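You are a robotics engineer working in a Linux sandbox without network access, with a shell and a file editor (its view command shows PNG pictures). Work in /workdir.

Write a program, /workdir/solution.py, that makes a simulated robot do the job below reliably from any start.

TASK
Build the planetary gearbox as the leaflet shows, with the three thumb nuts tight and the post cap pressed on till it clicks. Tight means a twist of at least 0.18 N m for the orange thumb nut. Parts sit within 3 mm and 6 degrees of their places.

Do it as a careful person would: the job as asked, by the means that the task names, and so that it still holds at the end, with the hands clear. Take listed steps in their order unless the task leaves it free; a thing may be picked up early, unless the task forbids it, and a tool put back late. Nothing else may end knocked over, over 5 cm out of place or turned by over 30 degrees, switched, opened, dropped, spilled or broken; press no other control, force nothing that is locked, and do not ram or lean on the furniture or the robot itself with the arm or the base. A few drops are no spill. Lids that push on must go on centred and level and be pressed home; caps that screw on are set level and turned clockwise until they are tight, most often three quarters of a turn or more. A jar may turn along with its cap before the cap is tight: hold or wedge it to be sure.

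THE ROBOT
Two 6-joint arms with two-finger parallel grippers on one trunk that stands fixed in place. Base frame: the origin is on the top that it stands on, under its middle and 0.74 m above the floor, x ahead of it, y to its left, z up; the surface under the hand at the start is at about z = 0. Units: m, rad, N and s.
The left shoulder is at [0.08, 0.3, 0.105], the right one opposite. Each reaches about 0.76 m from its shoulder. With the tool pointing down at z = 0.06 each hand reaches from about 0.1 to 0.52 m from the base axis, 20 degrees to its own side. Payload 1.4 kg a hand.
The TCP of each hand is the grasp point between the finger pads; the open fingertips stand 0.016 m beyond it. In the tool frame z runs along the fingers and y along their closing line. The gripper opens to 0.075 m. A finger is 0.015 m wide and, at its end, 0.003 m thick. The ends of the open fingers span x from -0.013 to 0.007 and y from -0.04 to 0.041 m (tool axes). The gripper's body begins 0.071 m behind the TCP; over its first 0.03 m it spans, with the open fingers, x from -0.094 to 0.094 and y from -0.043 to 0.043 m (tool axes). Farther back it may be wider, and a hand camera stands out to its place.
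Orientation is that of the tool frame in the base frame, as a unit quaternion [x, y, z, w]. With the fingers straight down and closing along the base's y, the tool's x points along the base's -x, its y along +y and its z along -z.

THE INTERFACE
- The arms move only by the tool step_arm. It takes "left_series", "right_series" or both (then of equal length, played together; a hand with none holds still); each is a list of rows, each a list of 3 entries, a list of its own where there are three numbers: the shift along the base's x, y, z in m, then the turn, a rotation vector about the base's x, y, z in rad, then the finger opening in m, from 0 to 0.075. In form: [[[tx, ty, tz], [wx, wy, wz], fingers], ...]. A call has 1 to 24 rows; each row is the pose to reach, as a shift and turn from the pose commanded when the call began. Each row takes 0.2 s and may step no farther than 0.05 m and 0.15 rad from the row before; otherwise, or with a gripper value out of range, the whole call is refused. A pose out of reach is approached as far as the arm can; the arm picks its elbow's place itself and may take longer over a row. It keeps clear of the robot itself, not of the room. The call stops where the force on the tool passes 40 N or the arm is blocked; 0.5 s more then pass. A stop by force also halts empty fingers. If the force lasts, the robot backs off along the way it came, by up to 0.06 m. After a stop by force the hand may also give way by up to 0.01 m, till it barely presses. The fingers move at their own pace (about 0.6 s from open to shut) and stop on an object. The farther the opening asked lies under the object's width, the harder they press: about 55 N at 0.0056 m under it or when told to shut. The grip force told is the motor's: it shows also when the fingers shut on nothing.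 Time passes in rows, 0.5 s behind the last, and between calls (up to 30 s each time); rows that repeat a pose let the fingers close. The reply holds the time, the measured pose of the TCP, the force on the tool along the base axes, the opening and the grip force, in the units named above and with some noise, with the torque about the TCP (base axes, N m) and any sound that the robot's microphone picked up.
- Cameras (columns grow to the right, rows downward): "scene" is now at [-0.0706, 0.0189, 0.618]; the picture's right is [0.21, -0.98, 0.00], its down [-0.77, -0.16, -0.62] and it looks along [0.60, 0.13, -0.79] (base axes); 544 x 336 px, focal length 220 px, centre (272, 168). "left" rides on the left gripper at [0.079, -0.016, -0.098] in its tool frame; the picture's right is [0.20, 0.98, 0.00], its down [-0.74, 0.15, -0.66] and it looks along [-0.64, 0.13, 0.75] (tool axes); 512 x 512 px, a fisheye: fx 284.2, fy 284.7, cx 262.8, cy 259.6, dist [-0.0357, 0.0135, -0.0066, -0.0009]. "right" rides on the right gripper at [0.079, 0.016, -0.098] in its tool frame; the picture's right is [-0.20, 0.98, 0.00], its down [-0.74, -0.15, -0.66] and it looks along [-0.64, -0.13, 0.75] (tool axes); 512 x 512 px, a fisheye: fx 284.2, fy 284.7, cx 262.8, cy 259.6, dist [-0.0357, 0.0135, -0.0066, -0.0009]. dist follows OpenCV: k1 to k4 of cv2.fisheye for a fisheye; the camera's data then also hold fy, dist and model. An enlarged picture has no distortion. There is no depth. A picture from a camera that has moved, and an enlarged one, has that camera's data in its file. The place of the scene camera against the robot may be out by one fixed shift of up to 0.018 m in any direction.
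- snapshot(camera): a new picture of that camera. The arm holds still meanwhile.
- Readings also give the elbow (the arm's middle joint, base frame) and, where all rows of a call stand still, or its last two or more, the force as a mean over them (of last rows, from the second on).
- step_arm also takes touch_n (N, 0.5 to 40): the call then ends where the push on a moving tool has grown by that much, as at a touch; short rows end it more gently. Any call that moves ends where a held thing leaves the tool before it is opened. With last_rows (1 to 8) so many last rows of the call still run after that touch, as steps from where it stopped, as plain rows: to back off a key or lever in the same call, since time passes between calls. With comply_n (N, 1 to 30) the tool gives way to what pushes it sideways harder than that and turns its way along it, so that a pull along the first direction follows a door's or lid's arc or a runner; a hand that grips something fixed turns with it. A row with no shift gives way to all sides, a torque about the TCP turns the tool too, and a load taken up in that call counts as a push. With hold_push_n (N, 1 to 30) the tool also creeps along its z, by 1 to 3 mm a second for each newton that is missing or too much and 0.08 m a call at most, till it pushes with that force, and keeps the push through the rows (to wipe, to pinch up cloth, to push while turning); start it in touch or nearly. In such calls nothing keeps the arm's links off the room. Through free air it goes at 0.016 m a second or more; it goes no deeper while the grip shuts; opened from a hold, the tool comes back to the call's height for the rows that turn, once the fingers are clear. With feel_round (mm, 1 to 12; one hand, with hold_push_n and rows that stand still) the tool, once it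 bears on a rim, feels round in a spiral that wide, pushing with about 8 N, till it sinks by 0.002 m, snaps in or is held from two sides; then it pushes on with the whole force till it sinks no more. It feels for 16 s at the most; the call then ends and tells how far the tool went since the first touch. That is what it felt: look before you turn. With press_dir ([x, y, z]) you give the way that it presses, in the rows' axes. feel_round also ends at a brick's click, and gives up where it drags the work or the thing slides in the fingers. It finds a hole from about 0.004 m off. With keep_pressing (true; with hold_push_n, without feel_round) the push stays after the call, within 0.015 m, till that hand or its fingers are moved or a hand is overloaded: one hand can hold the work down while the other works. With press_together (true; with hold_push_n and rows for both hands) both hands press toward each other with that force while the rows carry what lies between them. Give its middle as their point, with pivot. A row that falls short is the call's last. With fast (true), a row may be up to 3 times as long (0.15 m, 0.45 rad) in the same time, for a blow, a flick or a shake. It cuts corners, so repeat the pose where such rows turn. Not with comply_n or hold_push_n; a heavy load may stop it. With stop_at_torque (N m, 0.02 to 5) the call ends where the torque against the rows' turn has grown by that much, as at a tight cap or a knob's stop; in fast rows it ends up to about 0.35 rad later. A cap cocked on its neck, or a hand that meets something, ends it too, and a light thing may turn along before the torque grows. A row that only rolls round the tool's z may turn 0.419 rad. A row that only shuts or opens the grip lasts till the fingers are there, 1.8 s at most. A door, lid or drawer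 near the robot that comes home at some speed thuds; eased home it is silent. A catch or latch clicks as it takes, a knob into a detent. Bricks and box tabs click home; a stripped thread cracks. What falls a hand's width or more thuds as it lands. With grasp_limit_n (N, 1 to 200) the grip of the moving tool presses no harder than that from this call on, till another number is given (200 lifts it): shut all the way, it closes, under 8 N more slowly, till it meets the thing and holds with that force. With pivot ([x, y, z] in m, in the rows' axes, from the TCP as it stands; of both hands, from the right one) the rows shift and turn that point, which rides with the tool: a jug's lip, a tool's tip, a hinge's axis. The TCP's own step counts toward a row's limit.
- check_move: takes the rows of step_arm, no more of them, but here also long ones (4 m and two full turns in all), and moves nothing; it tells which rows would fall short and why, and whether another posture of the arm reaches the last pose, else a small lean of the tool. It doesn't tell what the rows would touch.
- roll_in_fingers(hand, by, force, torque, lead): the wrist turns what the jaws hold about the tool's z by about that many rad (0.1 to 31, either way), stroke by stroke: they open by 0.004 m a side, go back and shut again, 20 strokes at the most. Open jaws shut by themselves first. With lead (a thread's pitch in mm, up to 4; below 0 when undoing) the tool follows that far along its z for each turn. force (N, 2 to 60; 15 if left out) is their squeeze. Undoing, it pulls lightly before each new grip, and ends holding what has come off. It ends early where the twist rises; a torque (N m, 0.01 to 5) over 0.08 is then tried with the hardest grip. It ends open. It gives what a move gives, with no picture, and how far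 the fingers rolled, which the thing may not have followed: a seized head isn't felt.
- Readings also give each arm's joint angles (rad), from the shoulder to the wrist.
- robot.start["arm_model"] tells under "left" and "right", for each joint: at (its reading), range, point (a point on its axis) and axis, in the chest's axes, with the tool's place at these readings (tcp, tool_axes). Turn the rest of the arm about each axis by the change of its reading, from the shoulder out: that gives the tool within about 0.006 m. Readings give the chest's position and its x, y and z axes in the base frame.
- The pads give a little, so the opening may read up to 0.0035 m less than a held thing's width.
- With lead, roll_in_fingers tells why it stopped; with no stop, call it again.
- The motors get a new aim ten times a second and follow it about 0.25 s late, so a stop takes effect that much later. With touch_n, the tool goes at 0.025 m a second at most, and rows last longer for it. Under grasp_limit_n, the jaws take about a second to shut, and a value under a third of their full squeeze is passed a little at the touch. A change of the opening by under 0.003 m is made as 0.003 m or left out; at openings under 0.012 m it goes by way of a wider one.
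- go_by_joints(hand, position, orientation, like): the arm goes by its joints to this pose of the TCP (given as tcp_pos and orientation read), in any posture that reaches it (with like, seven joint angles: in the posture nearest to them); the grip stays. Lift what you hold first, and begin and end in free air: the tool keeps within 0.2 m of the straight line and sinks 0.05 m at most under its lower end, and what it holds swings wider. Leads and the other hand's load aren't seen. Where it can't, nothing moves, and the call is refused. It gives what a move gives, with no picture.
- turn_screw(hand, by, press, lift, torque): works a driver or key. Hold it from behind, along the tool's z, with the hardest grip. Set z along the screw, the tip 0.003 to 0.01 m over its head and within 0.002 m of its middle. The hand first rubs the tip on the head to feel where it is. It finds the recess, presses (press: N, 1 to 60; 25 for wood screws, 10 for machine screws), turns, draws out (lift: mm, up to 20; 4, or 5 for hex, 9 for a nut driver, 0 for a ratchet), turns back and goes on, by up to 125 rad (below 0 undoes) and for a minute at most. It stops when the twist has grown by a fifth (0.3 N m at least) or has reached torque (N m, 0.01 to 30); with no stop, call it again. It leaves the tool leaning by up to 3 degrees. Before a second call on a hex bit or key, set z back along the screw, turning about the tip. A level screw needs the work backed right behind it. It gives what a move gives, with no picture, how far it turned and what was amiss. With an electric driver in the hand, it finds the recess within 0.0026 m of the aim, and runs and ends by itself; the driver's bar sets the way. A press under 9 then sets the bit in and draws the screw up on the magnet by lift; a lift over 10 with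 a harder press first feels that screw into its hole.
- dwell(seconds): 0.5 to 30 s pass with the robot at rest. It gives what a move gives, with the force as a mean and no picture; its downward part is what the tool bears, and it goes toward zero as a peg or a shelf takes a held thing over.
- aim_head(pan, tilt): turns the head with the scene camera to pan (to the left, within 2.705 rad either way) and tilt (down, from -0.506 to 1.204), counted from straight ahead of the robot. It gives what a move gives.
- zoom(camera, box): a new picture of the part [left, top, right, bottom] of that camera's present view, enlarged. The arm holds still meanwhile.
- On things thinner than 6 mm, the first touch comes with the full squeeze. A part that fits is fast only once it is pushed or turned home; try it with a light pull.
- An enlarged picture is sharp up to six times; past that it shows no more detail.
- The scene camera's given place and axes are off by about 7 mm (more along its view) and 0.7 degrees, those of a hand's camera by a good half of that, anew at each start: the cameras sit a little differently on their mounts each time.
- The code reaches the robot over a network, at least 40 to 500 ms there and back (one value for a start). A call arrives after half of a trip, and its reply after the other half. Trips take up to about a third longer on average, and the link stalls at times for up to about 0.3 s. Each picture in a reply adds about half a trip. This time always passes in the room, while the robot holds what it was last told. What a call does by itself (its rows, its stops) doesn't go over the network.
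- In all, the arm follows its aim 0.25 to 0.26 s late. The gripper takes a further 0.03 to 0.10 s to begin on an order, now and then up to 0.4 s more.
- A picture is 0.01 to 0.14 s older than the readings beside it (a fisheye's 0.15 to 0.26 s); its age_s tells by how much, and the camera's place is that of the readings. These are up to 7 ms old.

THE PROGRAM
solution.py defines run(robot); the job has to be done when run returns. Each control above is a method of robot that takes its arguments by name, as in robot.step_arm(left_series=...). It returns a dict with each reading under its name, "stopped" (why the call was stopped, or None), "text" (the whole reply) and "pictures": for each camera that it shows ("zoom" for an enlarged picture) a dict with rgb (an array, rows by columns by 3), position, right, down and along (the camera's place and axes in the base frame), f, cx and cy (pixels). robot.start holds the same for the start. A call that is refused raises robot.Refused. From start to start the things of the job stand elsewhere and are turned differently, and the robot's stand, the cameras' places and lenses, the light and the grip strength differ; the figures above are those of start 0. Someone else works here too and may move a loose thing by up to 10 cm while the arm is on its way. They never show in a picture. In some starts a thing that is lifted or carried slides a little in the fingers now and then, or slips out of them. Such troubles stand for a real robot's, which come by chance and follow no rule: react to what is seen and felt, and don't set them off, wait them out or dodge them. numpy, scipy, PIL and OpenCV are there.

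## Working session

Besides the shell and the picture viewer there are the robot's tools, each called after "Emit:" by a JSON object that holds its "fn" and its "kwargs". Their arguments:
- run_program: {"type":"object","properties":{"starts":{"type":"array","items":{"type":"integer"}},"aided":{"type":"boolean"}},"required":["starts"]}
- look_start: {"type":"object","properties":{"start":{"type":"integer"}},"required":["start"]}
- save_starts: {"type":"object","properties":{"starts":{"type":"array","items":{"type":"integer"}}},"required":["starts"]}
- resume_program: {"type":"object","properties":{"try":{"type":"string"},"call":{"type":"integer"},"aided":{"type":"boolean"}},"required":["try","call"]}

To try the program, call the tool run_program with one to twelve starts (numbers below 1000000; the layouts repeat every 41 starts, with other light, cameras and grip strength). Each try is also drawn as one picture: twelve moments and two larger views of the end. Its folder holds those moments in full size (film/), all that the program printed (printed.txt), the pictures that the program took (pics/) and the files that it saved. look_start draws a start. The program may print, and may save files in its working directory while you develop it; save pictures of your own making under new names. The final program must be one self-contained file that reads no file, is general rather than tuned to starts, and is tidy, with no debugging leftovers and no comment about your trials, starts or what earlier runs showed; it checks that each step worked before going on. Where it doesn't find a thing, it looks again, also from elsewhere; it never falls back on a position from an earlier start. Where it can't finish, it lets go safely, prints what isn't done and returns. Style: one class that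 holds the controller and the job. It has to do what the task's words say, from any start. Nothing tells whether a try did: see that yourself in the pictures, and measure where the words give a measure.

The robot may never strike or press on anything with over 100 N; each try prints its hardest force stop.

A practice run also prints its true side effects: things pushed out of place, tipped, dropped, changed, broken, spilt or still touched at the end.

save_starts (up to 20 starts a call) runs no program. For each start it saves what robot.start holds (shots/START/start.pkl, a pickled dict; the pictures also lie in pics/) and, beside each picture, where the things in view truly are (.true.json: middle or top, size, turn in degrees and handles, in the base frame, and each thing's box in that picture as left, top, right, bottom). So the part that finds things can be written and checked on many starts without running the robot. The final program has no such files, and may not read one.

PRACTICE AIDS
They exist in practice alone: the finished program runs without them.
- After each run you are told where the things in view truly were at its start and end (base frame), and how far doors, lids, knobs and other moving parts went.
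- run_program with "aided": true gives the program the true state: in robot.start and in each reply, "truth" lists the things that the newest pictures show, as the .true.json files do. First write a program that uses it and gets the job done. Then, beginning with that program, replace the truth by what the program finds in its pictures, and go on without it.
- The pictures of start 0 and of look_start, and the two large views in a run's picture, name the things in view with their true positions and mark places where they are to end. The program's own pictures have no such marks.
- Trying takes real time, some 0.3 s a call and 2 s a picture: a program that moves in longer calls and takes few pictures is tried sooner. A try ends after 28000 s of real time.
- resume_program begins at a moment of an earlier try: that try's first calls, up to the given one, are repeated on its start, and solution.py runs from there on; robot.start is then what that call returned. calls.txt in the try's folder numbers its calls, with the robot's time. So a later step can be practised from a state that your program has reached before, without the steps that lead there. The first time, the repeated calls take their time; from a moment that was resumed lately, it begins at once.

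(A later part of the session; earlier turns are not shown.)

```bash
cd /workdir; cat src/e_arm.py src/f_grid.py src/g_room.py src/h_find.py
```

```text
# ---------------------------------------------------------------- arm kinematics
# Joint angles: turn of the foot, shoulder, elbow, wrist pitch, wrist side, roll; alike for both arms.

OPEN, STIFFNESS = 0.075, 3500.0
JOINT_PLAY = np.array([0.0018, 0.0035, 0.003, 0.0065, 0.007, 0.008])
JOINT_WEIGHT = np.array([1.0, 1.5, 1.5, 1.0, 1.0, 0.6])
PARKED = np.array([0.0, -0.7, 1.7, 1.3, 0.0, 0.0])


def read_pose(reply, side):
    return pose(reply[side + '_tcp_pos'], Rotation.from_quat(reply[side + '_orientation']).as_matrix())


def arm_geometry(start, side):
    """Link lengths and joint limits from the robot's own model of an arm."""
    model, real = start['arm_model'][side], [0, 1, 3, 4, 5, 6]
    points = np.array(model['point'])[real] + start['chest position']
    axes, at = unit(np.array(model['axis'])[real]), np.array(model['at'])[real]
    tool = np.array(model['tool_axes'])
    tcp = np.array(model['tcp']) + start['chest position']
    signs = np.sign([axes[0, 2], 1, 1, 1, axes[4] @ tool[0], axes[5] @ tool[2]])
    wrist = points[4] + axes[4] * ((points[5] - points[4]) @ axes[4])
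    upper, fore = points[2] - points[1], points[3] - points[2]
    bend = np.arccos(unit(upper) @ unit(fore)) - at[2]
    limits = (np.array(model['range'])[real] - [[0], [0], [-bend], [bend], [np.pi / 2], [0]]) * signs[:, None]
    return SimpleNamespace(
        foot=np.r_[points[0, :2], points[1, 2]], shoulder=np.linalg.norm((points[1] - points[0])[:2]),
        upper=np.linalg.norm(upper), fore=np.linalg.norm(fore), wrist=np.linalg.norm(wrist - points[3]),
        hand=tool @ (tcp - wrist), low=limits.min(1), high=limits.max(1),
        camera=inverse(read_pose(start, side)) @ camera_pose(start['pictures'][side]))


def link_frames(arm, angles):
    """Frames at the shoulder, the elbow, the wrist's pitch joint, the wrist's centre and the TCP."""
    frame = pose(arm.foot, turn((0, 0, angles[0]))) @ pose((arm.shoulder, 0, 0), turn((0, angles[1], 0)))
    frames = [frame]
    for shift, rotation in (((0, 0, arm.upper), turn((0, angles[2], 0))), ((0, 0, arm.fore), turn((0, angles[3], 0))),
                            ((0, 0, arm.wrist), turn((angles[4], 0, 0)) @ turn((0, 0, angles[5]))), (arm.hand, None)):
        frames.append(frames[-1] @ pose(shift, rotation))
    return frames


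def forward(arm, angles):
    return link_frames(arm, angles)[-1]


def backward(arm, tool):
    """Joint angles for a pose of the TCP, or None where the links are too short."""
    wrist = tool[:3, 3] - tool[:3, :3] @ arm.hand - arm.foot
    heading = np.arctan2(wrist[1], wrist[0])
    local = turn((0, 0, -heading)) @ tool[:3, :3]
    pitch = np.arctan2(local[0, 2], local[2, 2]) % (2 * np.pi)
    out = np.hypot(wrist[0], wrist[1]) - arm.shoulder - arm.wrist * np.sin(pitch)
    rise = wrist[2] - arm.wrist * np.cos(pitch)
    cosine = (out ** 2 + rise ** 2 - arm.upper ** 2 - arm.fore ** 2) / (2 * arm.upper * arm.fore)
    if abs(cosine) > 1:
        return None
    elbow = np.arccos(cosine)
    shoulder = np.arctan2(out, rise) - np.arctan2(arm.fore * np.sin(elbow), arm.upper + arm.fore * cosine)
    return np.array([heading, shoulder, elbow, pitch - shoulder - elbow,
                     -np.arcsin(local[1, 2]), np.arctan2(local[1, 0], local[1, 1])])


def jacobian(shape, angles, point):
    """How a point that rides with the tool shifts and turns with each joint."""
    frames = [true_tool(shape, angles + 1e-5 * joint) @ pose(point) for joint in np.eye(7, 6)]
    return np.array([difference(frame, frames[6]) / 1e-5 for frame in frames[:6]]).T


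def hand_pose(position, yaw, tilt):
    """The fingers point down, tilted away from the camera's side toward the heading yaw."""
    return pose(position, turn((0, 0, yaw)) @ turn((0, np.pi - tilt, 0)))


def zoom_box(picture, point, half):
    """The box of a hand camera's picture whose enlargement shows that much round a point of the camera's frame."""
    depth = max(point[2], 0.3 * np.linalg.norm(point))
    centre, half = point[:2] / depth, min(half * np.linalg.norm(point) / depth ** 2, 0.8)
    size, wanted = np.array(picture['rgb'].shape[1::-1]), np.r_[centre - half, centre + half]
    box = np.tile(project(picture, np.r_[centre, 1.0]), 2) + [-20, -20, 20, 20]
    for _ in range(30):
        corners = rays(picture, box[[[0, 1], [2, 1], [0, 3], [2, 3]]] - 0.5)
        corners = corners[:, :2] / np.maximum(corners[:, 2:], 0.1)
        box += (wanted - np.r_[corners.min(0), corners.max(0)]) * picture['f'] * 0.6 / (1 + 1.5 * np.max(wanted ** 2))
        box = np.clip(box, [0, 0, 20, 20], np.r_[size - 20, size])
        box[2:] = np.maximum(box[2:], box[:2] + 20)
    return [round(float(edge), 1) for edge in box]


# ---------------------------------------------------------------- the cutting mat as a measuring grid

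GRID_PITCH, GRID_BOLD, GRID_HEIGHT, MAT_LENGTH = 0.01, 5, 0.55 * MM, 0.62


def log_colours(picture, blur):
    return np.log(cv2.GaussianBlur(picture['rgb'].astype(np.float32), (0, 0), blur) + 4)


def mat_tint(picture, frame):
    """The logarithm of the blue mat's colour in a picture, or None if it hardly shows."""
    pixels = np.mgrid[:picture['rgb'].shape[1]:3, :picture['rgb'].shape[0]:3].reshape(2, -1).T
    x, y, _ = on_plane(frame, rays(picture, pixels)).T
    shades = log_colours(picture, 2)[pixels[:, 1], pixels[:, 0]]
    blueness = shades[:, 2] - shades[:, 0]
    shades = shades[(x > 0.15) & (x < 0.47) & (np.abs(y) < 0.4) & (blueness > 0.1) & (blueness < 0.6) & (shades[:, 1] > 4)]
    return np.median(shades, 0) if len(shades) > 300 else None


def mat_pixels(picture, tint):
    shades = log_colours(picture, 2) - tint
    blueness = shades[..., 2] - shades[..., 0]
    return (blueness > -0.12) & (blueness < 0.25) & (shades[..., 1] > -0.8)


def mat_edges(views, tint):
    """The near, far and left edge of the mat and its right end, by the votes of some views; None if it is not found."""
    xs, ys = np.arange(0.0, 0.7, 0.003), np.arange(-0.4, 0.9, 0.003)
    ground = np.stack(np.broadcast_arrays(xs[:, None], ys, 0.0), -1)
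    votes, seen = np.zeros((2, len(xs), len(ys)))
    for view in views:
        shown = in_view(view, ground)
        if view.picture.get('model') == 'fisheye':
            shown &= in_clear_view(apply(inverse(view.frame), ground), 0.55)
        votes += shown * sample(mat_pixels(view.picture, tint).astype(np.float32), pixels_of(view, ground))
        seen += shown
    middle = np.abs(ys) < 0.33
    rows = votes[:, middle].sum(1) / (seen[:, middle].sum(1) + 20) > 0.3
    columns = votes[rows].sum(0) / (seen[rows].sum(0) + 20) > 0.3
    if rows.sum() < 60 or not columns.any():
        return None
    left = ys[columns].max()
    return SimpleNamespace(near=xs[rows].min(), far=xs[rows].max(), left=left, right=left - MAT_LENGTH)


def in_clear_view(points, farthest):
    """Whether points in a hand camera's frame are near enough and show ahead of the fingers."""
    return (unit(points)[..., 2] > 0.7) & (points[..., 1] < 0.05 * points[..., 2]) & (np.linalg.norm(points, axis=-1) < farthest)


def grid_ridges(picture, tint):
    """Pixels on the mat's pale lines, with the lines' normals and strengths."""
    shade = cv2.GaussianBlur(picture['rgb'][..., :2].astype(np.float32).sum(2), (0, 0), 1)
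    x, y = cv2.Sobel(shade, -1, 1, 0) / 8, cv2.Sobel(shade, -1, 0, 1) / 8
    xx, yy, xy = (cv2.Sobel(shade, -1, *order) / 4 for order in ((2, 0), (0, 2), (1, 1)))
    spread = np.hypot((xx - yy) / 2, xy)
    across, along = spread - (xx + yy) / 2, spread + (xx + yy) / 2
    normals = polar(1, np.arctan2(2 * xy, xx - yy) / 2 + np.pi / 2)
    shift = (x * normals[..., 0] + y * normals[..., 1]) / np.maximum(across, 1e-3)
    on_mat = cv2.erode(mat_pixels(picture, tint).astype(np.uint8), np.ones((7, 7))) > 0
    found = on_mat & (across > 2) & (np.abs(along) < 0.3 * across) & (np.abs(shift) < 0.5)
    return np.argwhere(found)[:, ::-1] + normals[found] * shift[found, None], normals[found], across[found]


def on_plane(frame, directions, height=0.0):
    """Where rays of a camera meet a level plane."""
    ways = directions @ frame[:3, :3].T
    return frame[:3, 3] + ways * (height - frame[2, 3]) / np.minimum(ways[..., 2:], -0.02)


def level_by_lines(frame, planes, weights, widths):
    """Turn a camera so that each line's plane of sight holds the x or the y axis. Also tells which."""
    for width in [*widths, None]:
        normals = planes @ frame[:3, :3].T
        runs = np.argmin(np.abs(normals[:, :2]), 1)
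        misses = np.abs(normals[:, :2]).min(1) * np.sign(normals[np.arange(len(runs)), runs])
        if width is None:
            return frame, runs, np.abs(misses) < 0.12
        slopes = np.cross(normals, np.eye(3)[runs])
        weighted = slopes * (weights * np.exp(-(misses / width) ** 2))[:, None]
        frame = nudged(frame, np.r_[0, 0, 0, -np.linalg.solve(weighted.T @ slopes + np.eye(3), weighted.T @ misses)])


def camera_by_grid(picture, frame, span, askew=False):
    """The camera's pose by the grid between two values of y, up to whole bold squares; None if too little shows."""
    tint = mat_tint(picture, frame)
    if tint is None:
        return None
    pixels, normals, strength = grid_ridges(picture, tint)
    sight, beside = rays(picture, pixels), rays(picture, pixels + normals)
    ground = on_plane(frame, sight)
    use = ((sight @ frame[2, :3]) < -0.4) & (ground[:, 1] > span[0]) & (ground[:, 1] < span[1])
    if use.sum() < 800:
        return None
    sight, beside, strength = sight[use], beside[use], strength[use]
    planes = unit(np.cross(sight, rays(picture, pixels + normals[:, ::-1] * [-1, 1])[use]))
    widths = np.repeat([0.2, 0.1, 0.06, 0.04, 0.04], 3) if askew else []
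    frame, runs, use = level_by_lines(frame, planes, np.minimum(strength, 8), widths)
    sight, beside, strength, axis = sight[use], beside[use], strength[use], 1 - runs[use]
    rows = np.arange(len(axis))
    slant = (on_plane(frame, sight) - frame[:3, 3])[:, :2] / frame[2, 3]
    apart = np.linalg.norm(slant - np.median(slant, 0), axis=1)
    heights = frame[2, 3] + np.arange(-0.04, 0.04, 0.0004)
    waves = np.exp(2j * np.pi / GRID_PITCH * np.outer(heights, slant[rows, axis]) - (apart / 0.35) ** 2)
    waves = np.stack([waves[:, axis == k].sum(1) for k in (0, 1)], 1)
    best = np.argmax(np.abs(waves).sum(1))
    phase = wrapped(-np.angle(waves[best]) / (2 * np.pi) * GRID_PITCH - frame[:2, 3], GRID_PITCH)
    frame = nudged(frame, np.r_[phase, heights[best] + GRID_HEIGHT - frame[2, 3], 0, 0, 0])
    for radius in np.repeat([0.3, 0.5, 0.8, 1.2, 3, 3], 3):
        ground = on_plane(frame, sight, GRID_HEIGHT)
        pixel = np.abs(on_plane(frame, beside, GRID_HEIGHT) - ground)[rows, axis] + 1e-5
        misses = wrapped(ground[rows, axis], GRID_PITCH) / pixel
        reach = ground - frame[:3, 3]
        slopes = np.eye(3)[axis] - UP * (reach[rows, axis] / reach[:, 2])[:, None]
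        slopes = np.c_[slopes, np.cross(reach, slopes)] / pixel[:, None]
        use = (apart < radius) & (pixel < 0.0017)
        weighted = slopes * (use / (1 + (misses / 0.4) ** 2))[:, None]
        frame = nudged(frame, -np.linalg.solve(weighted.T @ slopes + 1e3 * np.eye(6), weighted.T @ misses))
    if min(np.sum(use & (axis == k)) for k in (0, 1)) < 200 or np.mean(np.abs(misses[use]) < 0.5) < 0.7:
        return None
    number = np.rint(ground[rows, axis] / GRID_PITCH).astype(int) % GRID_BOLD
    for k in (0, 1):
        lines = use & (axis == k)
        bold = np.bincount(number[lines], strength[lines], GRID_BOLD) / (np.bincount(number[lines], None, GRID_BOLD) + 9)
        frame[k, 3] -= wrapped(np.argmax(bold), GRID_BOLD) * GRID_PITCH
    return frame


# ---------------------------------------------------------------- an arm's true pose
# Its errors: joint offsets (6), joint gains (6), shift and lean of the foot (6), camera mount (6), wrist length (1).

ERROR_DOUBT = np.r_[0.02, 0.03, 0.03, 0.06, 0.04, 0.04, 0.003, 0.005, 0.005, 0.005, 0.008, 0.005,
                    0.05, 0.05, 0.01, 0.02, 0.03, 1e-5, 0.003, 0.003, 0.006, 0.01, 0.01, 0.01, 0.002]
USUAL_ANGLES = np.array([0.0, 0.3, 1.5, 1.1, 0.0, 0.0])


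def corrected(arm, errors):
    """The arm as it truly is."""
    shape = SimpleNamespace(**{**vars(arm), 'wrist': arm.wrist + errors[24]})
    shape.offset, shape.gain = errors[:6] - errors[6:12] * USUAL_ANGLES, 1 + errors[6:12]
    shape.stand = pose(arm.foot + errors[12:15], turn(errors[15:18])) @ pose(-arm.foot)
    shape.camera = arm.camera @ pose(errors[18:21], turn(errors[21:24]))
    shape.errors = errors
    return shape


def true_tool(shape, angles):
    return shape.stand @ forward(shape, angles * shape.gain + shape.offset)


def angles_for(shape, tool, margin=0.04):
    """The readings at which the tool truly has this pose, or None if they are not within the limits."""
    angles = backward(shape, inverse(shape.stand) @ tool)
    if angles is None:
        return None
    angles = (angles - shape.offset) / shape.gain
    return angles if joint_room(shape, angles) > margin else None


def joint_room(shape, angles):
    """How far the nearest joint is from its limit or the elbow from being stretched."""
    return min(np.min(angles - shape.low), np.min(shape.high - angles), angles[2] - 0.25)


def fit_errors(arm, sightings, errors):
    """Errors that explain pairs of readings and camera poses by the grid, and the median miss in mm."""
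    def misses(scaled, period=GRID_PITCH * GRID_BOLD):
        shape = corrected(arm, scaled * ERROR_DOUBT)
        back = inverse(shape.camera)
        steps = np.array([difference(seen @ back, true_tool(shape, angles)) for angles, seen in sightings])
        if period:
            steps[:, :2] = wrapped(steps[:, :2], period)
        return steps

    def solve(scaled, scale):
        def residuals(values):
            steps = misses(values) / scale
            return np.r_[(steps / (1 + np.sum(steps ** 2, 1, keepdims=True) / 20) ** 0.4).ravel(), values]
        return least_squares(residuals, scaled, max_nfev=25).x

    scaled = errors / ERROR_DOUBT
    if not errors.any():
        scaled = solve(scaled, np.array([1e3, 1e3, 0.002, 0.006, 0.006, 0.006]))
        waves = np.exp(2j * np.pi * misses(scaled)[:, :2] / (GRID_PITCH * GRID_BOLD)).mean(0)
        scaled[12:14] += np.angle(waves) / (2 * np.pi) * GRID_PITCH * GRID_BOLD / ERROR_DOUBT[12:14]
        scaled = solve(scaled, np.array([0.002, 0.002, 0.001, 0.004, 0.004, 0.004]))
    scaled = solve(scaled, np.array([0.0005, 0.0005, 0.0003, 0.0015, 0.0015, 0.002]))
    return scaled * ERROR_DOUBT, np.median(np.linalg.norm(misses(scaled)[:, :3], axis=1)) / MM


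# ---------------------------------------------------------------- clearance

def table_spots(near, far, right, left):
    return np.stack(np.meshgrid(np.arange(near, far, 0.035), np.arange(right, left, 0.035), 0), -1).reshape(-1, 3)


def relief(bodies, centre, half, cell):
    """For each millimetre of height, the level distance to anything that high, round a centre."""
    low, count = np.asarray(centre[:2]) - half, int(2 * half / cell)
    heights = np.zeros((count, count), np.uint8)
    for model, frame in bodies:
        points = apply(frame, model.skin)
        index = np.floor((points[:, :2] - low) / cell).astype(int)
        inside = np.all((index >= 0) & (index < count), 1)
        np.maximum.at(heights, tuple(index[inside].T), np.clip(np.rint(points[inside, 2] / MM), 0, 250).astype(np.uint8))
    heights = cv2.morphologyEx(heights, cv2.MORPH_CLOSE, np.ones((2, 2), np.uint8), borderValue=0)
    levels = np.unique(heights)
    layers = [cv2.distanceTransform(np.uint8(heights <= level), cv2.DIST_L2, 5) for level in levels]
    return SimpleNamespace(low=low, cell=cell, layers=(np.minimum(layers, 0.05 / cell) - 0.5) * cell,
                           layer_at=np.searchsorted(levels, np.arange(256), 'right') - 1)


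def room_in(land, points):
    """The least level distance from some points to the things that reach as high as they are."""
    index = np.clip(((points[:, :2] - land.low) / land.cell).astype(int), 0, land.layers.shape[1] - 1)
    layer = land.layer_at[np.clip(points[:, 2] / MM, 0, 255).astype(int)]
    return float(land.layers[layer, index[:, 0], index[:, 1]].min())


HAND_BALLS = np.array([[-44, 0, -115, 34], [-44, 0, -165, 38], [-68, 30, -72, 34], [-68, -30, -72, 34],
                       [-18, 32, -68, 32], [-18, -32, -68, 32], [-15, 0, -25, 36], [0, 0, 0, 20], [35, 0, -120, 22],
                       [90, 16, -113, 22], [90, -16, -113, 22]]) * MM


def arm_balls(shape, angles):
    """Rows of x, y, z and radius that hold the foot and the upper arm, the forearm, and the hand of an arm."""
    shoulder, elbow, pitch, _, tool = shape.stand @ np.array(link_frames(shape, angles * shape.gain + shape.offset))
    column = [[*shape.foot[:2], z, 0.048] for z in (0.03, 0.07, 0.11)]
    upper = np.linspace([*shoulder[:3, 3], 0.036], [*elbow[:3, 3], 0.046], 7)
    fore = np.linspace([*apply(elbow, (-0.045, 0, 0)), 0.048], [*pitch[:3, 3], 0.042], 7)
    motor = [[*apply(pitch, (out, 0, shape.wrist)), 0.04] for out in (-0.065, 0)]
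    return np.r_[column, upper], fore, np.r_[motor, np.c_[apply(tool, HAND_BALLS[:, :3]), HAND_BALLS[:, 3]]]


def ball_gap(some, others):
    return np.min(np.linalg.norm(some[:, None, :3] - others[:, :3], axis=2) - some[:, None, 3] - others[:, 3])


def with_wrist_at(shape, angles, out, height):
    """A posture like the given one, with the wrist at that distance from the foot and that height, or None."""
    for pitch in np.arange(min(angles[1:4].sum(), np.pi), 2.0, -0.08):
        rotation = turn((0, pitch, 0))
        lifted = backward(shape, pose(np.r_[shape.foot[:2] + (out, 0), height] + rotation @ shape.hand, rotation))
        if lifted is not None and joint_room(shape, lifted) > 0.05:
            return np.r_[angles[0], lifted[1:4], angles[4:]]
    return None


def along_path(corners):
    """A function from 0 to 1 that runs through some postures."""
    corners = np.array(corners)
    marks = np.r_[0, np.cumsum(np.linalg.norm(np.diff(corners, axis=0) * JOINT_WEIGHT, axis=1) + 1e-6)]
    return lambda share: np.array([np.interp(share * marks[-1], marks, column) for column in corners.T])


# ---------------------------------------------------------------- finding parts by their colours
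# A colour is the logarithm of red over green, of blue over green and of green, against the mat's; with deviations.

COLOURS = {
    'mat': ((0, 0, -0.1), (0.03, 0.03, 0.35)),
    'wood': ((0.2, -0.24, -0.2), (0.035, 0.055, 0.4)),
    'plain': ((0.1, -0.085, -0.4), (0.035, 0.05, 0.5)),
    'blue': ((-0.28, 0.38, -1.0), (0.12, 0.12, 0.45)),
    'yellow': ((0.27, -0.9, -0.3), (0.07, 0.2, 0.4)),
    'green': ((-0.42, -0.44, -0.5), (0.16, 0.14, 0.45)),
    'orange': ((0.68, -0.65, -0.5), (0.13, 0.2, 0.35)),
    'red': ((0.8, -0.14, -1.1), (0.22, 0.1, 0.45)),
}
LABELS = {name: number for number, name in enumerate([*COLOURS, 'dark'])}


def surroundings(values, size):
    """The median round each cell of a map, over a square of that many cells."""
    coarse = np.uint8(np.clip(values[::2, ::2] * 50 + 128, 0, 255))
    return (cv2.resize(cv2.medianBlur(coarse, int(size / 4) * 2 + 1), values.shape[::-1]) - 127.5) / 50


def colour_labels(shades, cell):
    """For each cell of a map, the number of its colour. Plain and dark are also judged against the surroundings."""
    red, green, blue = cv2.split(shades)
    labels = np.argmin([sum(((channel - middle) / spread) ** 2 / 2 + float(np.log(spread)) for channel, middle, spread
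                            in zip((red - green, blue - green, green), *colour)) for colour in COLOURS.values()], 0)
    paler = red - blue < surroundings(red - blue, 0.07 / cell) - 0.07
    labels[paler & (labels == LABELS['wood'])] = LABELS['plain']
    shade = surroundings(green, 0.07 / cell) - green
    labels[(shade > 0.15) & (red - green > 0.025) & (labels == LABELS['mat'])] = LABELS['plain']
    labels[(shade > np.where(labels == LABELS['plain'], 0.45, 0.7)) & (labels <= LABELS['plain'])] = LABELS['dark']
    return labels


def floor_map(view, tint, centre, half, cell, blockers):
    """The colours of a view, cast onto the table round a centre. What is hidden or out of view is -1."""
    low, steps = np.asarray(centre[:2]) - half, np.arange(int(2 * half / cell)) * cell
    ground = np.stack(np.broadcast_arrays(low[0] + steps[:, None], low[1] + steps, 0.0), -1)
    local = apply(inverse(view.frame), ground)
    pixels = project(view.picture, local)
    shown = (unit(local)[..., 2] > 0.55) & np.all((pixels >= 0) & (pixels < view.size), -1)
    coarse = ground[::4, ::4]
    free = np.uint8(unhidden(view, coarse.reshape(-1, 3), blockers).reshape(coarse.shape[:2]))
    shown &= cv2.erode(free, np.ones((2, 2)), anchor=(0, 0)).repeat(4, 0).repeat(4, 1)[:len(steps), :len(steps)] > 0
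    labels = colour_labels(sample(log_colours(view.picture, 0.8), pixels) - tint.astype(np.float32), cell)
    return SimpleNamespace(low=low, cell=cell, eye=view.frame[:3, 3], labels=np.where(shown, labels, -1))


def shadow_match(floor, signs, kind, frame, reach):
    """Slide a part's outline, as cast onto the table, over the map. Returns how well it fits at best, and where."""
    points = apply(frame, kind.dots)
    cast = floor.eye[:2] + (points[:, :2] - floor.eye[:2]) * floor.eye[2] / (floor.eye[2] - points[:, 2:])
    cells = np.rint((cast - floor.low) / floor.cell).astype(int)
    band, slack = int(np.ceil(4 * MM / floor.cell)), int(reach / floor.cell)
    corner = cells.min(0) - band - 1
    shadow = np.zeros(cells.max(0) - corner + band + 2, np.uint8)
    shadow[tuple((cells - corner).T)] = 1
    shadow = cv2.morphologyEx(shadow, cv2.MORPH_CLOSE, np.ones((3, 3), np.uint8))
    around = cv2.dilate(shadow, cv2.getStructuringElement(cv2.MORPH_ELLIPSE, (2 * band + 1,) * 2)) - shadow
    template = (0.6 * shadow / shadow.sum() - 0.4 * around / around.sum()).astype(np.float32)
    shift = np.float32([[1, 0, slack - corner[1]], [0, 1, slack - corner[0]]])
    window = cv2.warpAffine(signs, shift, (shadow.shape[1] + 2 * slack, shadow.shape[0] + 2 * slack))
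    scores = cv2.matchTemplate(window, template, cv2.TM_CCORR)
    best = np.array(np.unravel_index(np.argmax(scores), scores.shape))
    return scores.max(), pose(np.r_[(best - slack) * floor.cell * (1 - kind.height / 2 / floor.eye[2]), 0]) @ frame


def sightings(floor, kind):
    """Scores and poses of what looks like this kind of part on a map, the best first."""
    own = np.isin(floor.labels, [LABELS[name] for name in kind.colours])
    signs = np.where(floor.labels < 0, 0, 2 * own - 1).astype(np.float32)
    key = np.uint8(own if kind.colours[0] == 'plain' else floor.labels == LABELS[kind.colours[0]])
    key = cv2.morphologyEx(cv2.morphologyEx(key, cv2.MORPH_CLOSE, np.ones((2, 2))), cv2.MORPH_OPEN,
                           np.ones((int(np.ceil(kind.thinnest / floor.cell)),) * 2))
    _, _, stats, centres = cv2.connectedComponentsWithStats(key)
    areas, found = stats[1:, 4] * floor.cell ** 2 / kind.area, []
    for centre in centres[1:][(areas > 0.15) & (areas < 8)]:
        spot = floor.low + centre[::-1] * floor.cell
        spot += (floor.eye[:2] - spot) * kind.height / 3 / floor.eye[2]
        yaws = np.arange(0, kind.outline_period, 0.2) if kind.outline_period else [0.0]
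        score, frame = max((shadow_match(floor, signs, kind, upright(*spot, 0, yaw), 0.01 + 0.5 * kind.radius)
                            for yaw in yaws), key=lambda match: match[0])
        if score < 0.25:
            continue
        yaws = np.linspace(-0.15, 0.15, 7) if kind.outline_period else [0.0]
        found.append(max((shadow_match(floor, signs, kind, frame @ upright(0, 0, 0, yaw), 0.008) for yaw in yaws),
                         key=lambda match: match[0]))
    return sorted(found, key=lambda match: -match[0])
```

```bash
cd /workdir; cat src/i_kinds.py src/p_class.py src/q_travel.py
```

```text
# ---------------------------------------------------------------- the kinds of parts and the leaflet's steps

FULL = 2 * np.pi
AROUND, BOTH_WAYS = np.arange(24) * FULL / 24, (0, np.pi)
GEARS = ('planet', 'sun')
TILTS = (0.15, 0.0, 0.3, 0.45, 0.6)
# Name, place on the base, height of the seat and height at which the part meets its pin; in mm.
STEPS = [('bearing', (0, 0), 10, POST_TOP), ('carrier', (0, 0), 19, POST_TOP), ('ring', (0, 0), 10, STUD_TOP),
         *[('planet', pin, 26.5, 19 + PIN_TOP) for pin in PINS], ('sun', (0, 0), 26.5, POST_TOP),
         ('cover', (0, 0), 58, STUD_TOP), *[('nut', stud, 66, STUD_TOP) for stud in STUDS],
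         ('crank', (0, 0), 67.5, 76.5), ('cap', (0, 0), 76.5, POST_TOP)]


def grip_places():
    """For each kind: the spot between the pads, the hand's heading, the width, the fingertips' height and a cost."""
    def round_grips(width, floor):
        return [((0, 0), yaw, width, floor, 0) for yaw in AROUND]

    def across_arms(radius, phase, cost):
        return [(polar(radius, arm), arm + way, 16, 1.3, cost) for arm in THIRDS + phase for way in BOTH_WAYS]

    return {
        'base': [], 'bearing': round_grips(30, 1.5), 'planet': round_grips(18, 15.5), 'sun': round_grips(23, 29),
        'nut': round_grips(25.5, 5.5), 'cap': round_grips(20, 3), 'cover': across_arms(32, 0, 0),
        'carrier': [(polar(-12, arm), arm + np.pi / 2 + way, 52, 1.3, 0) for arm in THIRDS for way in BOTH_WAYS]
        + across_arms(20, np.pi, 0.8),
        'ring': [(stud, at + way + yaw + np.pi / 2, 16.9, 31.5, 0.8 * abs(yaw)) for stud, at in zip(STUDS, THIRDS)
                 for way in BOTH_WAYS for yaw in np.linspace(-0.75, 0.75, 7)],
        'crank': [((0, 0), yaw + way, 31, 1.5, 0.3 * abs(yaw)) for yaw in np.linspace(-0.6, 0.6, 7) for way in BOTH_WAYS]}


def make_grip(spot, yaw, width, floor, cost, tilt):
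    """A grip, with the tool's pose in the part's frame."""
    rotation, pinch = hand_pose((0, 0, 0), yaw, tilt)[:3, :3], np.array([0.5 + 5 * tilt, 0, 12])
    height = floor + 3.5 * np.cos(tilt) + (7 - pinch[0]) * np.sin(tilt)
    return SimpleNamespace(tool=pose((np.r_[spot, height] - rotation @ pinch) * MM, rotation), width=width * MM,
                           cost=cost + 1.5 * abs(tilt - TILTS[0]))


def make_kinds():
    """What is known of each kind of part. Its outline repeats after one turn, and its details after another."""
    plain, third = ['plain', 'dark'], FULL / 3
    looks = {'base': (plain, 20, FULL / 4, FULL), 'bearing': (['red', *plain], 1, 0, 0),
             'carrier': (['yellow', 'plain'], 3, third, third), 'ring': (['blue'], 3, third, third),
             'planet': (plain, 7, 0, FULL / 12), 'sun': (['red'], 8, 0, FULL / 4), 'cover': (plain, 4, third, third),
             'nut': (['orange'], 4, 0, 0), 'crank': (['green'], 3, FULL, FULL), 'cap': (['dark'], 7, 0, 0)}
    trials = {name: [upright(0, 0, 0, yaw) for yaw in np.linspace(-0.08, 0.08, 9)] for name in ('carrier', 'ring', 'cover', 'crank')}
    trials['base'] = [upright(0, 9 * MM, 0, yaw + less) @ upright(0, -9 * MM)
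                      for yaw in AROUND[::6] for less in np.linspace(-0.06, 0.06, 7)]
    for name, count in (('planet', 6), ('sun', 18), ('nut', 5)):
        trials[name] = [upright(0, 0, 0, np.radians(5 * step)) for step in range(count)]
    kinds, places = {}, grip_places()
    for name, shape in part_shapes().items():
        colours, thinnest, outline_period, period = looks[name]
        model = make_model(*shape)
        kinds[name] = SimpleNamespace(
            name=name, model=model, colours=colours, thinnest=thinnest * MM, outline_period=outline_period,
            period=period, trials=trials.get(name, [np.eye(4)]), dots=thinned(model.skin, 1.4 * MM),
            area=model.voxels.any(0).sum() * model.cell ** 2, height=model.points[:, 2].max(),
            radius=np.linalg.norm(model.points[:, :2], axis=1).max(), push={'bearing': 30, 'cap': 32}.get(name, 9),
            standoff=THREAD * (name == 'nut'),
            grips=[make_grip(*place, tilt) for place in places[name] for tilt in TILTS])
    return kinds


def copies(kind, frame):
    """The poses in which a part looks just as it does in this one."""
    yaws = np.arange(0, FULL - 0.01, kind.period) if kind.period else AROUND
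    return [frame @ upright(0, 0, 0, yaw) for yaw in yaws]


def copy_like(kind, frame, other):
    """The copy of a pose that is turned most like another pose."""
    yaw = yaw_of(inverse(frame) @ other)
    return frame @ upright(0, 0, 0, yaw - wrapped(yaw, kind.period) if kind.period else yaw)


def raised(frame, height):
    return pose(height * UP) @ frame


def apart(frame, other):
    return np.linalg.norm(frame[:3, 3] - other[:3, 3])


PICK_SLACK, RELEASE_SLACK, PICK_LIFT, CLEAR_HEIGHT, RELAY_STRAIN = 0.012, 0.005, 0.06, 0.108, 2.0
STROKE_SLACK, NUT_SEAT, THREAD, PITCH = 0.014, 0.066, 0.006, 0.001


class Setback(Exception):
    """A move or a step did not go as planned."""


class GearboxBuilder:
    """Measures the arms and the parts, then puts the gearbox together in the leaflet's order."""

    def __init__(self, robot):
        self.robot = robot
        self.arms = {}
        for side in ('left', 'right'):
            nominal = arm_geometry(robot.start, side)
            angles = backward(nominal, read_pose(robot.start, side))
            self.arms[side] = SimpleNamespace(
                side=side, nominal=nominal, shape=corrected(nominal, np.zeros(len(ERROR_DOUBT))), angles=angles,
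                aim=angles.copy(), goal=None, ways=np.zeros(6), opening=OPEN, width=OPEN, held=None, tint=None,
                balls=None, blank=robot.start['pictures'][side])
        self.gripper, self.kinds = make_gripper(), make_kinds()
        self.plate = make_model([prism(boxed(-40, 40, -105, 105), 0, 12)], cell=2.0, spacing=5)
        self.flange = make_model([rod(60, 0, 30)], cell=2.0, spacing=5)
        self.other_kit = make_model([prism(boxed(-340, 0, -200, -80), 0, 36), prism(boxed(-340, 0, -400, -200), 0, 100)],
                                    cell=2.0, spacing=20)
        self.random = np.random.default_rng(1)
        self.mat = self.base = self.grid_shift = self.lost_at = None
        self.loose, self.mounted, self.spoilt = [], [], []

    # ------------------------------------------------------------ moving an arm

    def ask(self, name, **arguments):
        reply = getattr(self.robot, name)(**arguments)
        for side, arm in self.arms.items():
            if side + '_tcp_pos' in reply:
                angles = backward(arm.nominal, read_pose(reply, side))
                arm.angles = arm.angles if angles is None else angles
                arm.width = reply[side + '_width']
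        return reply

    def tool(self, arm):
        return true_tool(arm.shape, arm.angles)

    def posture(self, arm, tool):
        angles = angles_for(arm.shape, tool, 0.0)
        if angles is None:
            raise Setback('a pose is out of reach')
        return angles

    def command(self, arm, aims, may_stop=False, **options):
        """Play a series of commanded joint angles. Returns the last reply."""
        for first in range(0, len(aims), 24):
            begin = forward(arm.nominal, arm.aim)
            steps = [difference(forward(arm.nominal, aim), begin).tolist() for aim in aims[first:first + 24]]
            rows = [[step[:3], step[3:], float(arm.opening)] for step in steps]
            reply = self.ask('step_arm', **{arm.side + '_series': rows}, **options)
            arm.aim = aims[first:first + 24][-1]
            halted = reply['stopped'] or ('as far as the arm can' in reply['text'] and 'a pose was out of reach')
            if halted:
                arm.aim, arm.goal = arm.angles.copy(), self.tool(arm)
            if arm.held is not None and (arm.width < 0.004 or 'left the tool' in str(halted)):
                name, self.lost_at, arm.held = arm.held.kind.name, apply(self.tool(arm), arm.held.in_hand[:3, 3]), None
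                raise Setback('the %s slipped out of the fingers' % name)
            if halted and not may_stop:
                raise Setback('%s arm: %s' % (arm.side, halted))
            if halted:
                break
        return reply

    def follow(self, arm, path, **options):
        """Run the joints through a series of readings, leading each by its friction."""
        lead, anchor, aims = arm.aim - arm.angles, arm.angles, []
        for angles, onward in zip(path, [*path[1:], path[-1]]):
            way = np.sign(onward - anchor) * (np.abs(onward - anchor) > 0.0004)
            lead = np.where(way == 0, lead, way * np.clip(way * lead, JOINT_PLAY, 1.5 * JOINT_PLAY))
            anchor = np.where(way == 0, anchor, onward)
            aims.append(angles + lead)
        arm.goal, arm.ways = true_tool(arm.shape, path[-1]), np.sign(lead)
        return self.command(arm, aims, **options)

    def paced(self, arm, posture_at, pace=1.0):
        """Readings along a path, a function of 0 to 1, spaced as rows that start and end gently."""
        shares = np.linspace(0, 1, 41)
        tools = [forward(arm.nominal, posture_at(share)) for share in shares]
        steps = np.array([difference(*pair) for pair in zip(tools[1:], tools)])
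        lengths = np.maximum(np.linalg.norm(steps[:, :3], axis=1) / 0.04, np.linalg.norm(steps[:, 3:], axis=1) / 0.115)
        covered = np.r_[0, np.cumsum(lengths / pace + 1e-6)]
        count = int(np.ceil(covered[-1])) + 2
        speeds = np.minimum(np.minimum(np.arange(count) + 1, count - np.arange(count)), 3.0)
        marks = np.r_[0, np.cumsum(speeds)] / speeds.sum() * covered[-1]
        return [posture_at(share) for share in np.interp(marks, covered, shares)]

    def swing(self, arm, *corners):
        """Move the joints evenly from posture to posture, in free air. A lag beyond friction is made up for later."""
        self.follow(arm, self.paced(arm, along_path([arm.angles, *corners])))
        arm.aim = arm.angles + np.clip(arm.aim - arm.angles, -2.2 * JOINT_PLAY, 2.2 * JOINT_PLAY)

    def glide(self, arm, goal, pace=0.25, **options):
        """Move the tool along a straight line."""
        begin = self.tool(arm)
        step = difference(goal, begin)
        return self.follow(arm, self.paced(arm, lambda share: self.posture(arm, nudged(begin, share * step)), pace), **options)

    def creep(self, arm, goal, gains=1.0, circle=0.0, wiggle=0.0, **options):
        """One short step that also makes up for the last step's miss, which is measured at the held part.

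        On the way the part can run round a small spiral and wiggle about the vertical."""
        point = np.zeros(3) if arm.held is None else arm.held.in_hand[:3, 3]
        miss = np.clip((apply(arm.goal, point) - apply(self.tool(arm), point)) * gains, -1.5 * MM, 1.5 * MM)
        slopes = jacobian(arm.shape, arm.angles, point)
        step = self.posture(arm, goal) - self.posture(arm, arm.goal)
        step[:3] += np.linalg.solve(slopes[:3, :3], miss)
        ways = np.where(np.abs(step) > 0.0006, np.sign(step), arm.ways) * (circle == 0)
        ways[3:] = arm.ways[3:]
        begin = arm.aim + (ways - arm.ways) * 0.4 * JOINT_PLAY
        arm.goal, arm.ways = goal, ways
        count = 24 if circle else max(2, int(np.abs(step).max() / 0.012) + 1)
        shares = np.arange(1, count + 1) / count
        aims, swell = begin + np.outer(shares, step), np.sin(np.pi * shares)
        aims[:, :3] += polar(circle * swell, 3.7 * FULL * shares) @ np.linalg.inv(slopes[:3, :3])[:, :2].T
        aims += np.outer(wiggle * swell * np.sin(2.5 * FULL * shares), np.linalg.solve(slopes, np.eye(6)[5]))
        return self.command(arm, aims, **options)

    def set_fingers(self, arm, opening):
        if opening != arm.opening:
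            arm.opening = opening
            self.command(arm, [arm.aim])

    def view(self, arm, centre=None, half=0.05):
        """A picture of a hand's camera; with a centre, enlarged to show that much on each side of it."""
        if centre is None:
            picture = self.ask('snapshot', camera=arm.side)['pictures'][arm.side]
        else:
            local = apply(inverse(self.tool(arm) @ arm.shape.camera), centre)
            picture = self.ask('zoom', camera=arm.side, box=zoom_box(arm.blank, local, half))['pictures']['zoom']
        arm.angles = backward(arm.nominal, camera_pose(picture) @ inverse(arm.nominal.camera))
        return make_view(picture, self.tool(arm) @ arm.shape.camera)

    def rest(self):
        """Wait until the pictures show the arm standing still."""
        self.ask('dwell', seconds=0.5)

    # ------------------------------------------------------------ keeping clear

    def other_arm(self, arm):
        return self.arms['left' if arm.side == 'right' else 'right']

    def bodies(self, without=None):
        """Models and poses of the known things on the table."""
        parts = [self.base, *self.mounted, *self.loose]
        return [(part.kind.model, part.pose) for part in parts if part is not None and part is not without]

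    def room_gap(self, arm, angles, load=None):
        """How far an arm in a posture is from the leaflet, the wall, the head's pole, the other arm and itself."""
        upper, fore, hand = arm_balls(arm.shape, angles)
        if load is not None:
            hand = np.r_[hand, load]
        moving = np.r_[upper[-3:], fore, hand]
        x, y, z, radius = moving.T
        leaflet = (self.mat.far - x) * 0.94 + z * 0.34 - 0.7 * radius
        wall = self.mat.left + 0.105 - y - radius
        pole = np.hypot(x, y) - radius - 0.025
        gaps = [leaflet.min(), wall.min(), pole.min(), ball_gap(hand, upper)]
        other = self.other_arm(arm)
        if other.balls is None or np.abs(other.balls[0] - other.angles).max() > 0.01:
            other.balls = other.angles, np.concatenate(arm_balls(other.shape, other.angles))
        return min(*gaps, ball_gap(moving, other.balls[1]))

    def travel(self, arm, goal):
        """Go to a posture by a way that keeps clear of everything."""
        if np.abs(self.other_arm(arm).angles - PARKED).max() > 0.1 and goal is not PARKED:
            self.travel(self.other_arm(arm), PARKED)
        points, load = hand_points(self.gripper, arm.width)[::3], None
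        if arm.held is not None:
            load = thinned(apply(arm.held.in_hand, arm.held.kind.model.skin), 6 * MM)
            points, load = np.r_[points, load], thinned(load, 25 * MM)
        land = relief(self.bodies() + self.fixtures(), (0.25, 0.15), 0.7, 4 * MM)

        def gap(angles):
            tool = true_tool(arm.shape, angles)
            lowered = apply(tool, points) - 0.012 * UP
            balls = None if load is None else np.c_[apply(tool, load), np.full(len(load), 0.01)]
            return min(room_in(land, lowered), lowered[:, 2].min() + 0.01, self.room_gap(arm, angles, balls))

        needed = min(0.02, gap(arm.angles) - 0.002, gap(goal) - 0.002)
        best = (-np.inf, [])
        for way in self.ways(arm, goal):
            posture_at = along_path([arm.angles, *way, goal])
            least = min(gap(posture_at(share)) for share in np.linspace(0.02, 0.98, 40))
            best = max(best, (least, way), key=lambda option: option[0])
            if least >= needed:
                break
        if best[0] < needed - 0.02:
            raise Setback('there is no free way for the %s arm' % arm.side)
        self.swing(arm, *best[1], goal)

    def ways(self, arm, goal):
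        """Lists of postures to go through, the shorter detours first."""
        yield []
        ends = [arm.angles, goal]
        wrists = [link_frames(arm.shape, angles)[3][:3, 3] - np.r_[arm.shape.foot[:2], 0] for angles in ends]
        for height, nearest, farthest in ((0.3, 0, 1), (0.33, 0.2, 0.33), (0.38, 0.2, 0.26), (0.42, 0.12, 0.16)):
            lifted = [with_wrist_at(arm.shape, angles, np.clip(np.hypot(*wrist[:2]), nearest, farthest), max(wrist[2], height))
                      for angles, wrist in zip(ends, wrists)]
            if all(angles is not None for angles in lifted):
                yield from (lifted[:1], lifted[1:], [(lifted[0] + lifted[1]) / 2], lifted)

    def fixtures(self):
        """The plates under the arms and the pole, and the room that the other kit takes, as bodies."""
        plates = [(self.plate, upright(*arm.shape.foot[:2])) for arm in self.arms.values()]
        return plates + [(self.flange, np.eye(4)), (self.other_kit, upright(self.mat.far, self.mat.right))]

    # ------------------------------------------------------------ measuring the mat and the arms

    def find_mat(self):
        """Fold the arms away, turn the head to the mat and take its edges, on the safe side."""
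        for arm in self.arms.values():
            wrist = link_frames(arm.shape, arm.angles)[3][:3, 3]
            lifted = with_wrist_at(arm.shape, arm.angles, np.hypot(*(wrist - arm.shape.foot)[:2]) - 0.08, wrist[2] + 0.04)
            self.swing(arm, *([] if lifted is None else [lifted]), np.r_[arm.angles[0], PARKED[1:]], PARKED)
        for pan, tilt in ((0.4, 1.05), (0.1, 0.95), (0.7, 1.0)):
            self.ask('aim_head', pan=pan, tilt=tilt)
            picture = self.ask('snapshot', camera='scene')['pictures']['scene']
            tint = mat_tint(picture, camera_pose(picture))
            self.mat = None if tint is None else mat_edges([make_view(picture, camera_pose(picture))], tint)
            if self.mat is not None:
                self.mat.far, self.mat.left = self.mat.far - 0.03, self.mat.left - 0.02
                return
        raise Setback('the cutting mat is not to be seen')

    def lookouts(self, arm, spots, farthest, count=1500):
        """Free postures high over the table, and for each which of the spots its camera shows well."""
        postures, shown = [], []
        for _ in range(count):
            heading, out = self.random.uniform(-1.9, 1.9), self.random.uniform(0.19, 0.47)
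            position = np.r_[arm.shape.foot[:2] + polar(out, heading), self.random.uniform(0.155, 0.2)]
            tool = hand_pose(position, heading + self.random.uniform(-1.8, 1.8), self.random.uniform(-0.1, 0.5))
            tool = nudged(tool, np.r_[0, 0, 0, self.random.normal(0, 0.1, 3)])
            angles = angles_for(arm.shape, tool, 0.08)
            if angles is None or position[1] < self.mat.right - 0.03:
                continue
            seen = in_clear_view(apply(inverse(tool @ arm.shape.camera), spots), farthest)
            if seen.any() and self.room_gap(arm, angles) > 0.03:
                postures.append(angles)
                shown.append(seen)
        return np.reshape(postures, (-1, 6)), np.reshape(shown, (-1, len(spots)))

    def measuring_postures(self, arm, count):
        """A tour of unlike postures from which the hand's camera sees the mat well."""
        mat = self.mat
        postures, shown = self.lookouts(arm, table_spots(mat.near + 0.03, mat.far, mat.right + 0.03, mat.left), 0.4, 2000)
        postures, chosen = postures[shown.sum(1) >= 20], [USUAL_ANGLES]
        for _ in range(min(count, len(postures))):
            novelty = np.linalg.norm((postures[:, None] - chosen) * (1.5, 1, 1, 1, 1.5, 0.6), axis=2).min(1)
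            chosen.append(postures[np.argmax(novelty)])
        tour, chosen = [arm.angles], chosen[1:]
        while chosen:
            tour.append(chosen.pop(np.argmin(np.linalg.norm((np.array(chosen) - tour[-1]) * JOINT_WEIGHT, axis=1))))
        return tour[1:]

    def calibrate(self, arm):
        """Learn from pictures of the grid how an arm and its camera truly stand."""
        span, errors, taken = (self.mat.right + 0.03, self.mat.left + 0.07), np.zeros(len(ERROR_DOUBT)), []
        for _ in range(3):
            for angles in self.measuring_postures(arm, 12):
                with suppress(Setback):
                    self.travel(arm, angles)
                    self.rest()
                    taken.append(SimpleNamespace(picture=self.view(arm).picture, angles=arm.angles, seen=None))
            for askew in (True, False):
                for shot in taken:
                    if shot.seen is None:
                        shape = corrected(arm.nominal, errors)
                        shot.seen = camera_by_grid(shot.picture, true_tool(shape, shot.angles) @ shape.camera, span, askew)
                pairs = [(shot.angles, shot.seen) for shot in taken if shot.seen is not None]
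                if pairs:
                    errors, miss = fit_errors(arm.nominal, pairs, errors)
            if len(pairs) >= 9 and miss < 1.2:
                break
        else:
            raise Setback('the %s arm could not be measured against the mat' % arm.side)
        if self.grid_shift is None:
            self.grid_shift = errors[12:14].copy()
        errors[12:14] = wrapped(errors[12:14] - self.grid_shift, GRID_PITCH * GRID_BOLD)
        arm.shape = corrected(arm.nominal, errors)
        views = [make_view(shot.picture, true_tool(arm.shape, shot.angles) @ arm.shape.camera) for shot in taken]
        arm.tint = np.median([tint for tint in (mat_tint(view.picture, view.frame) for view in views) if tint is not None], 0)
        if arm.side == 'left':
            self.mat = mat_edges(views, arm.tint) or self.mat
```

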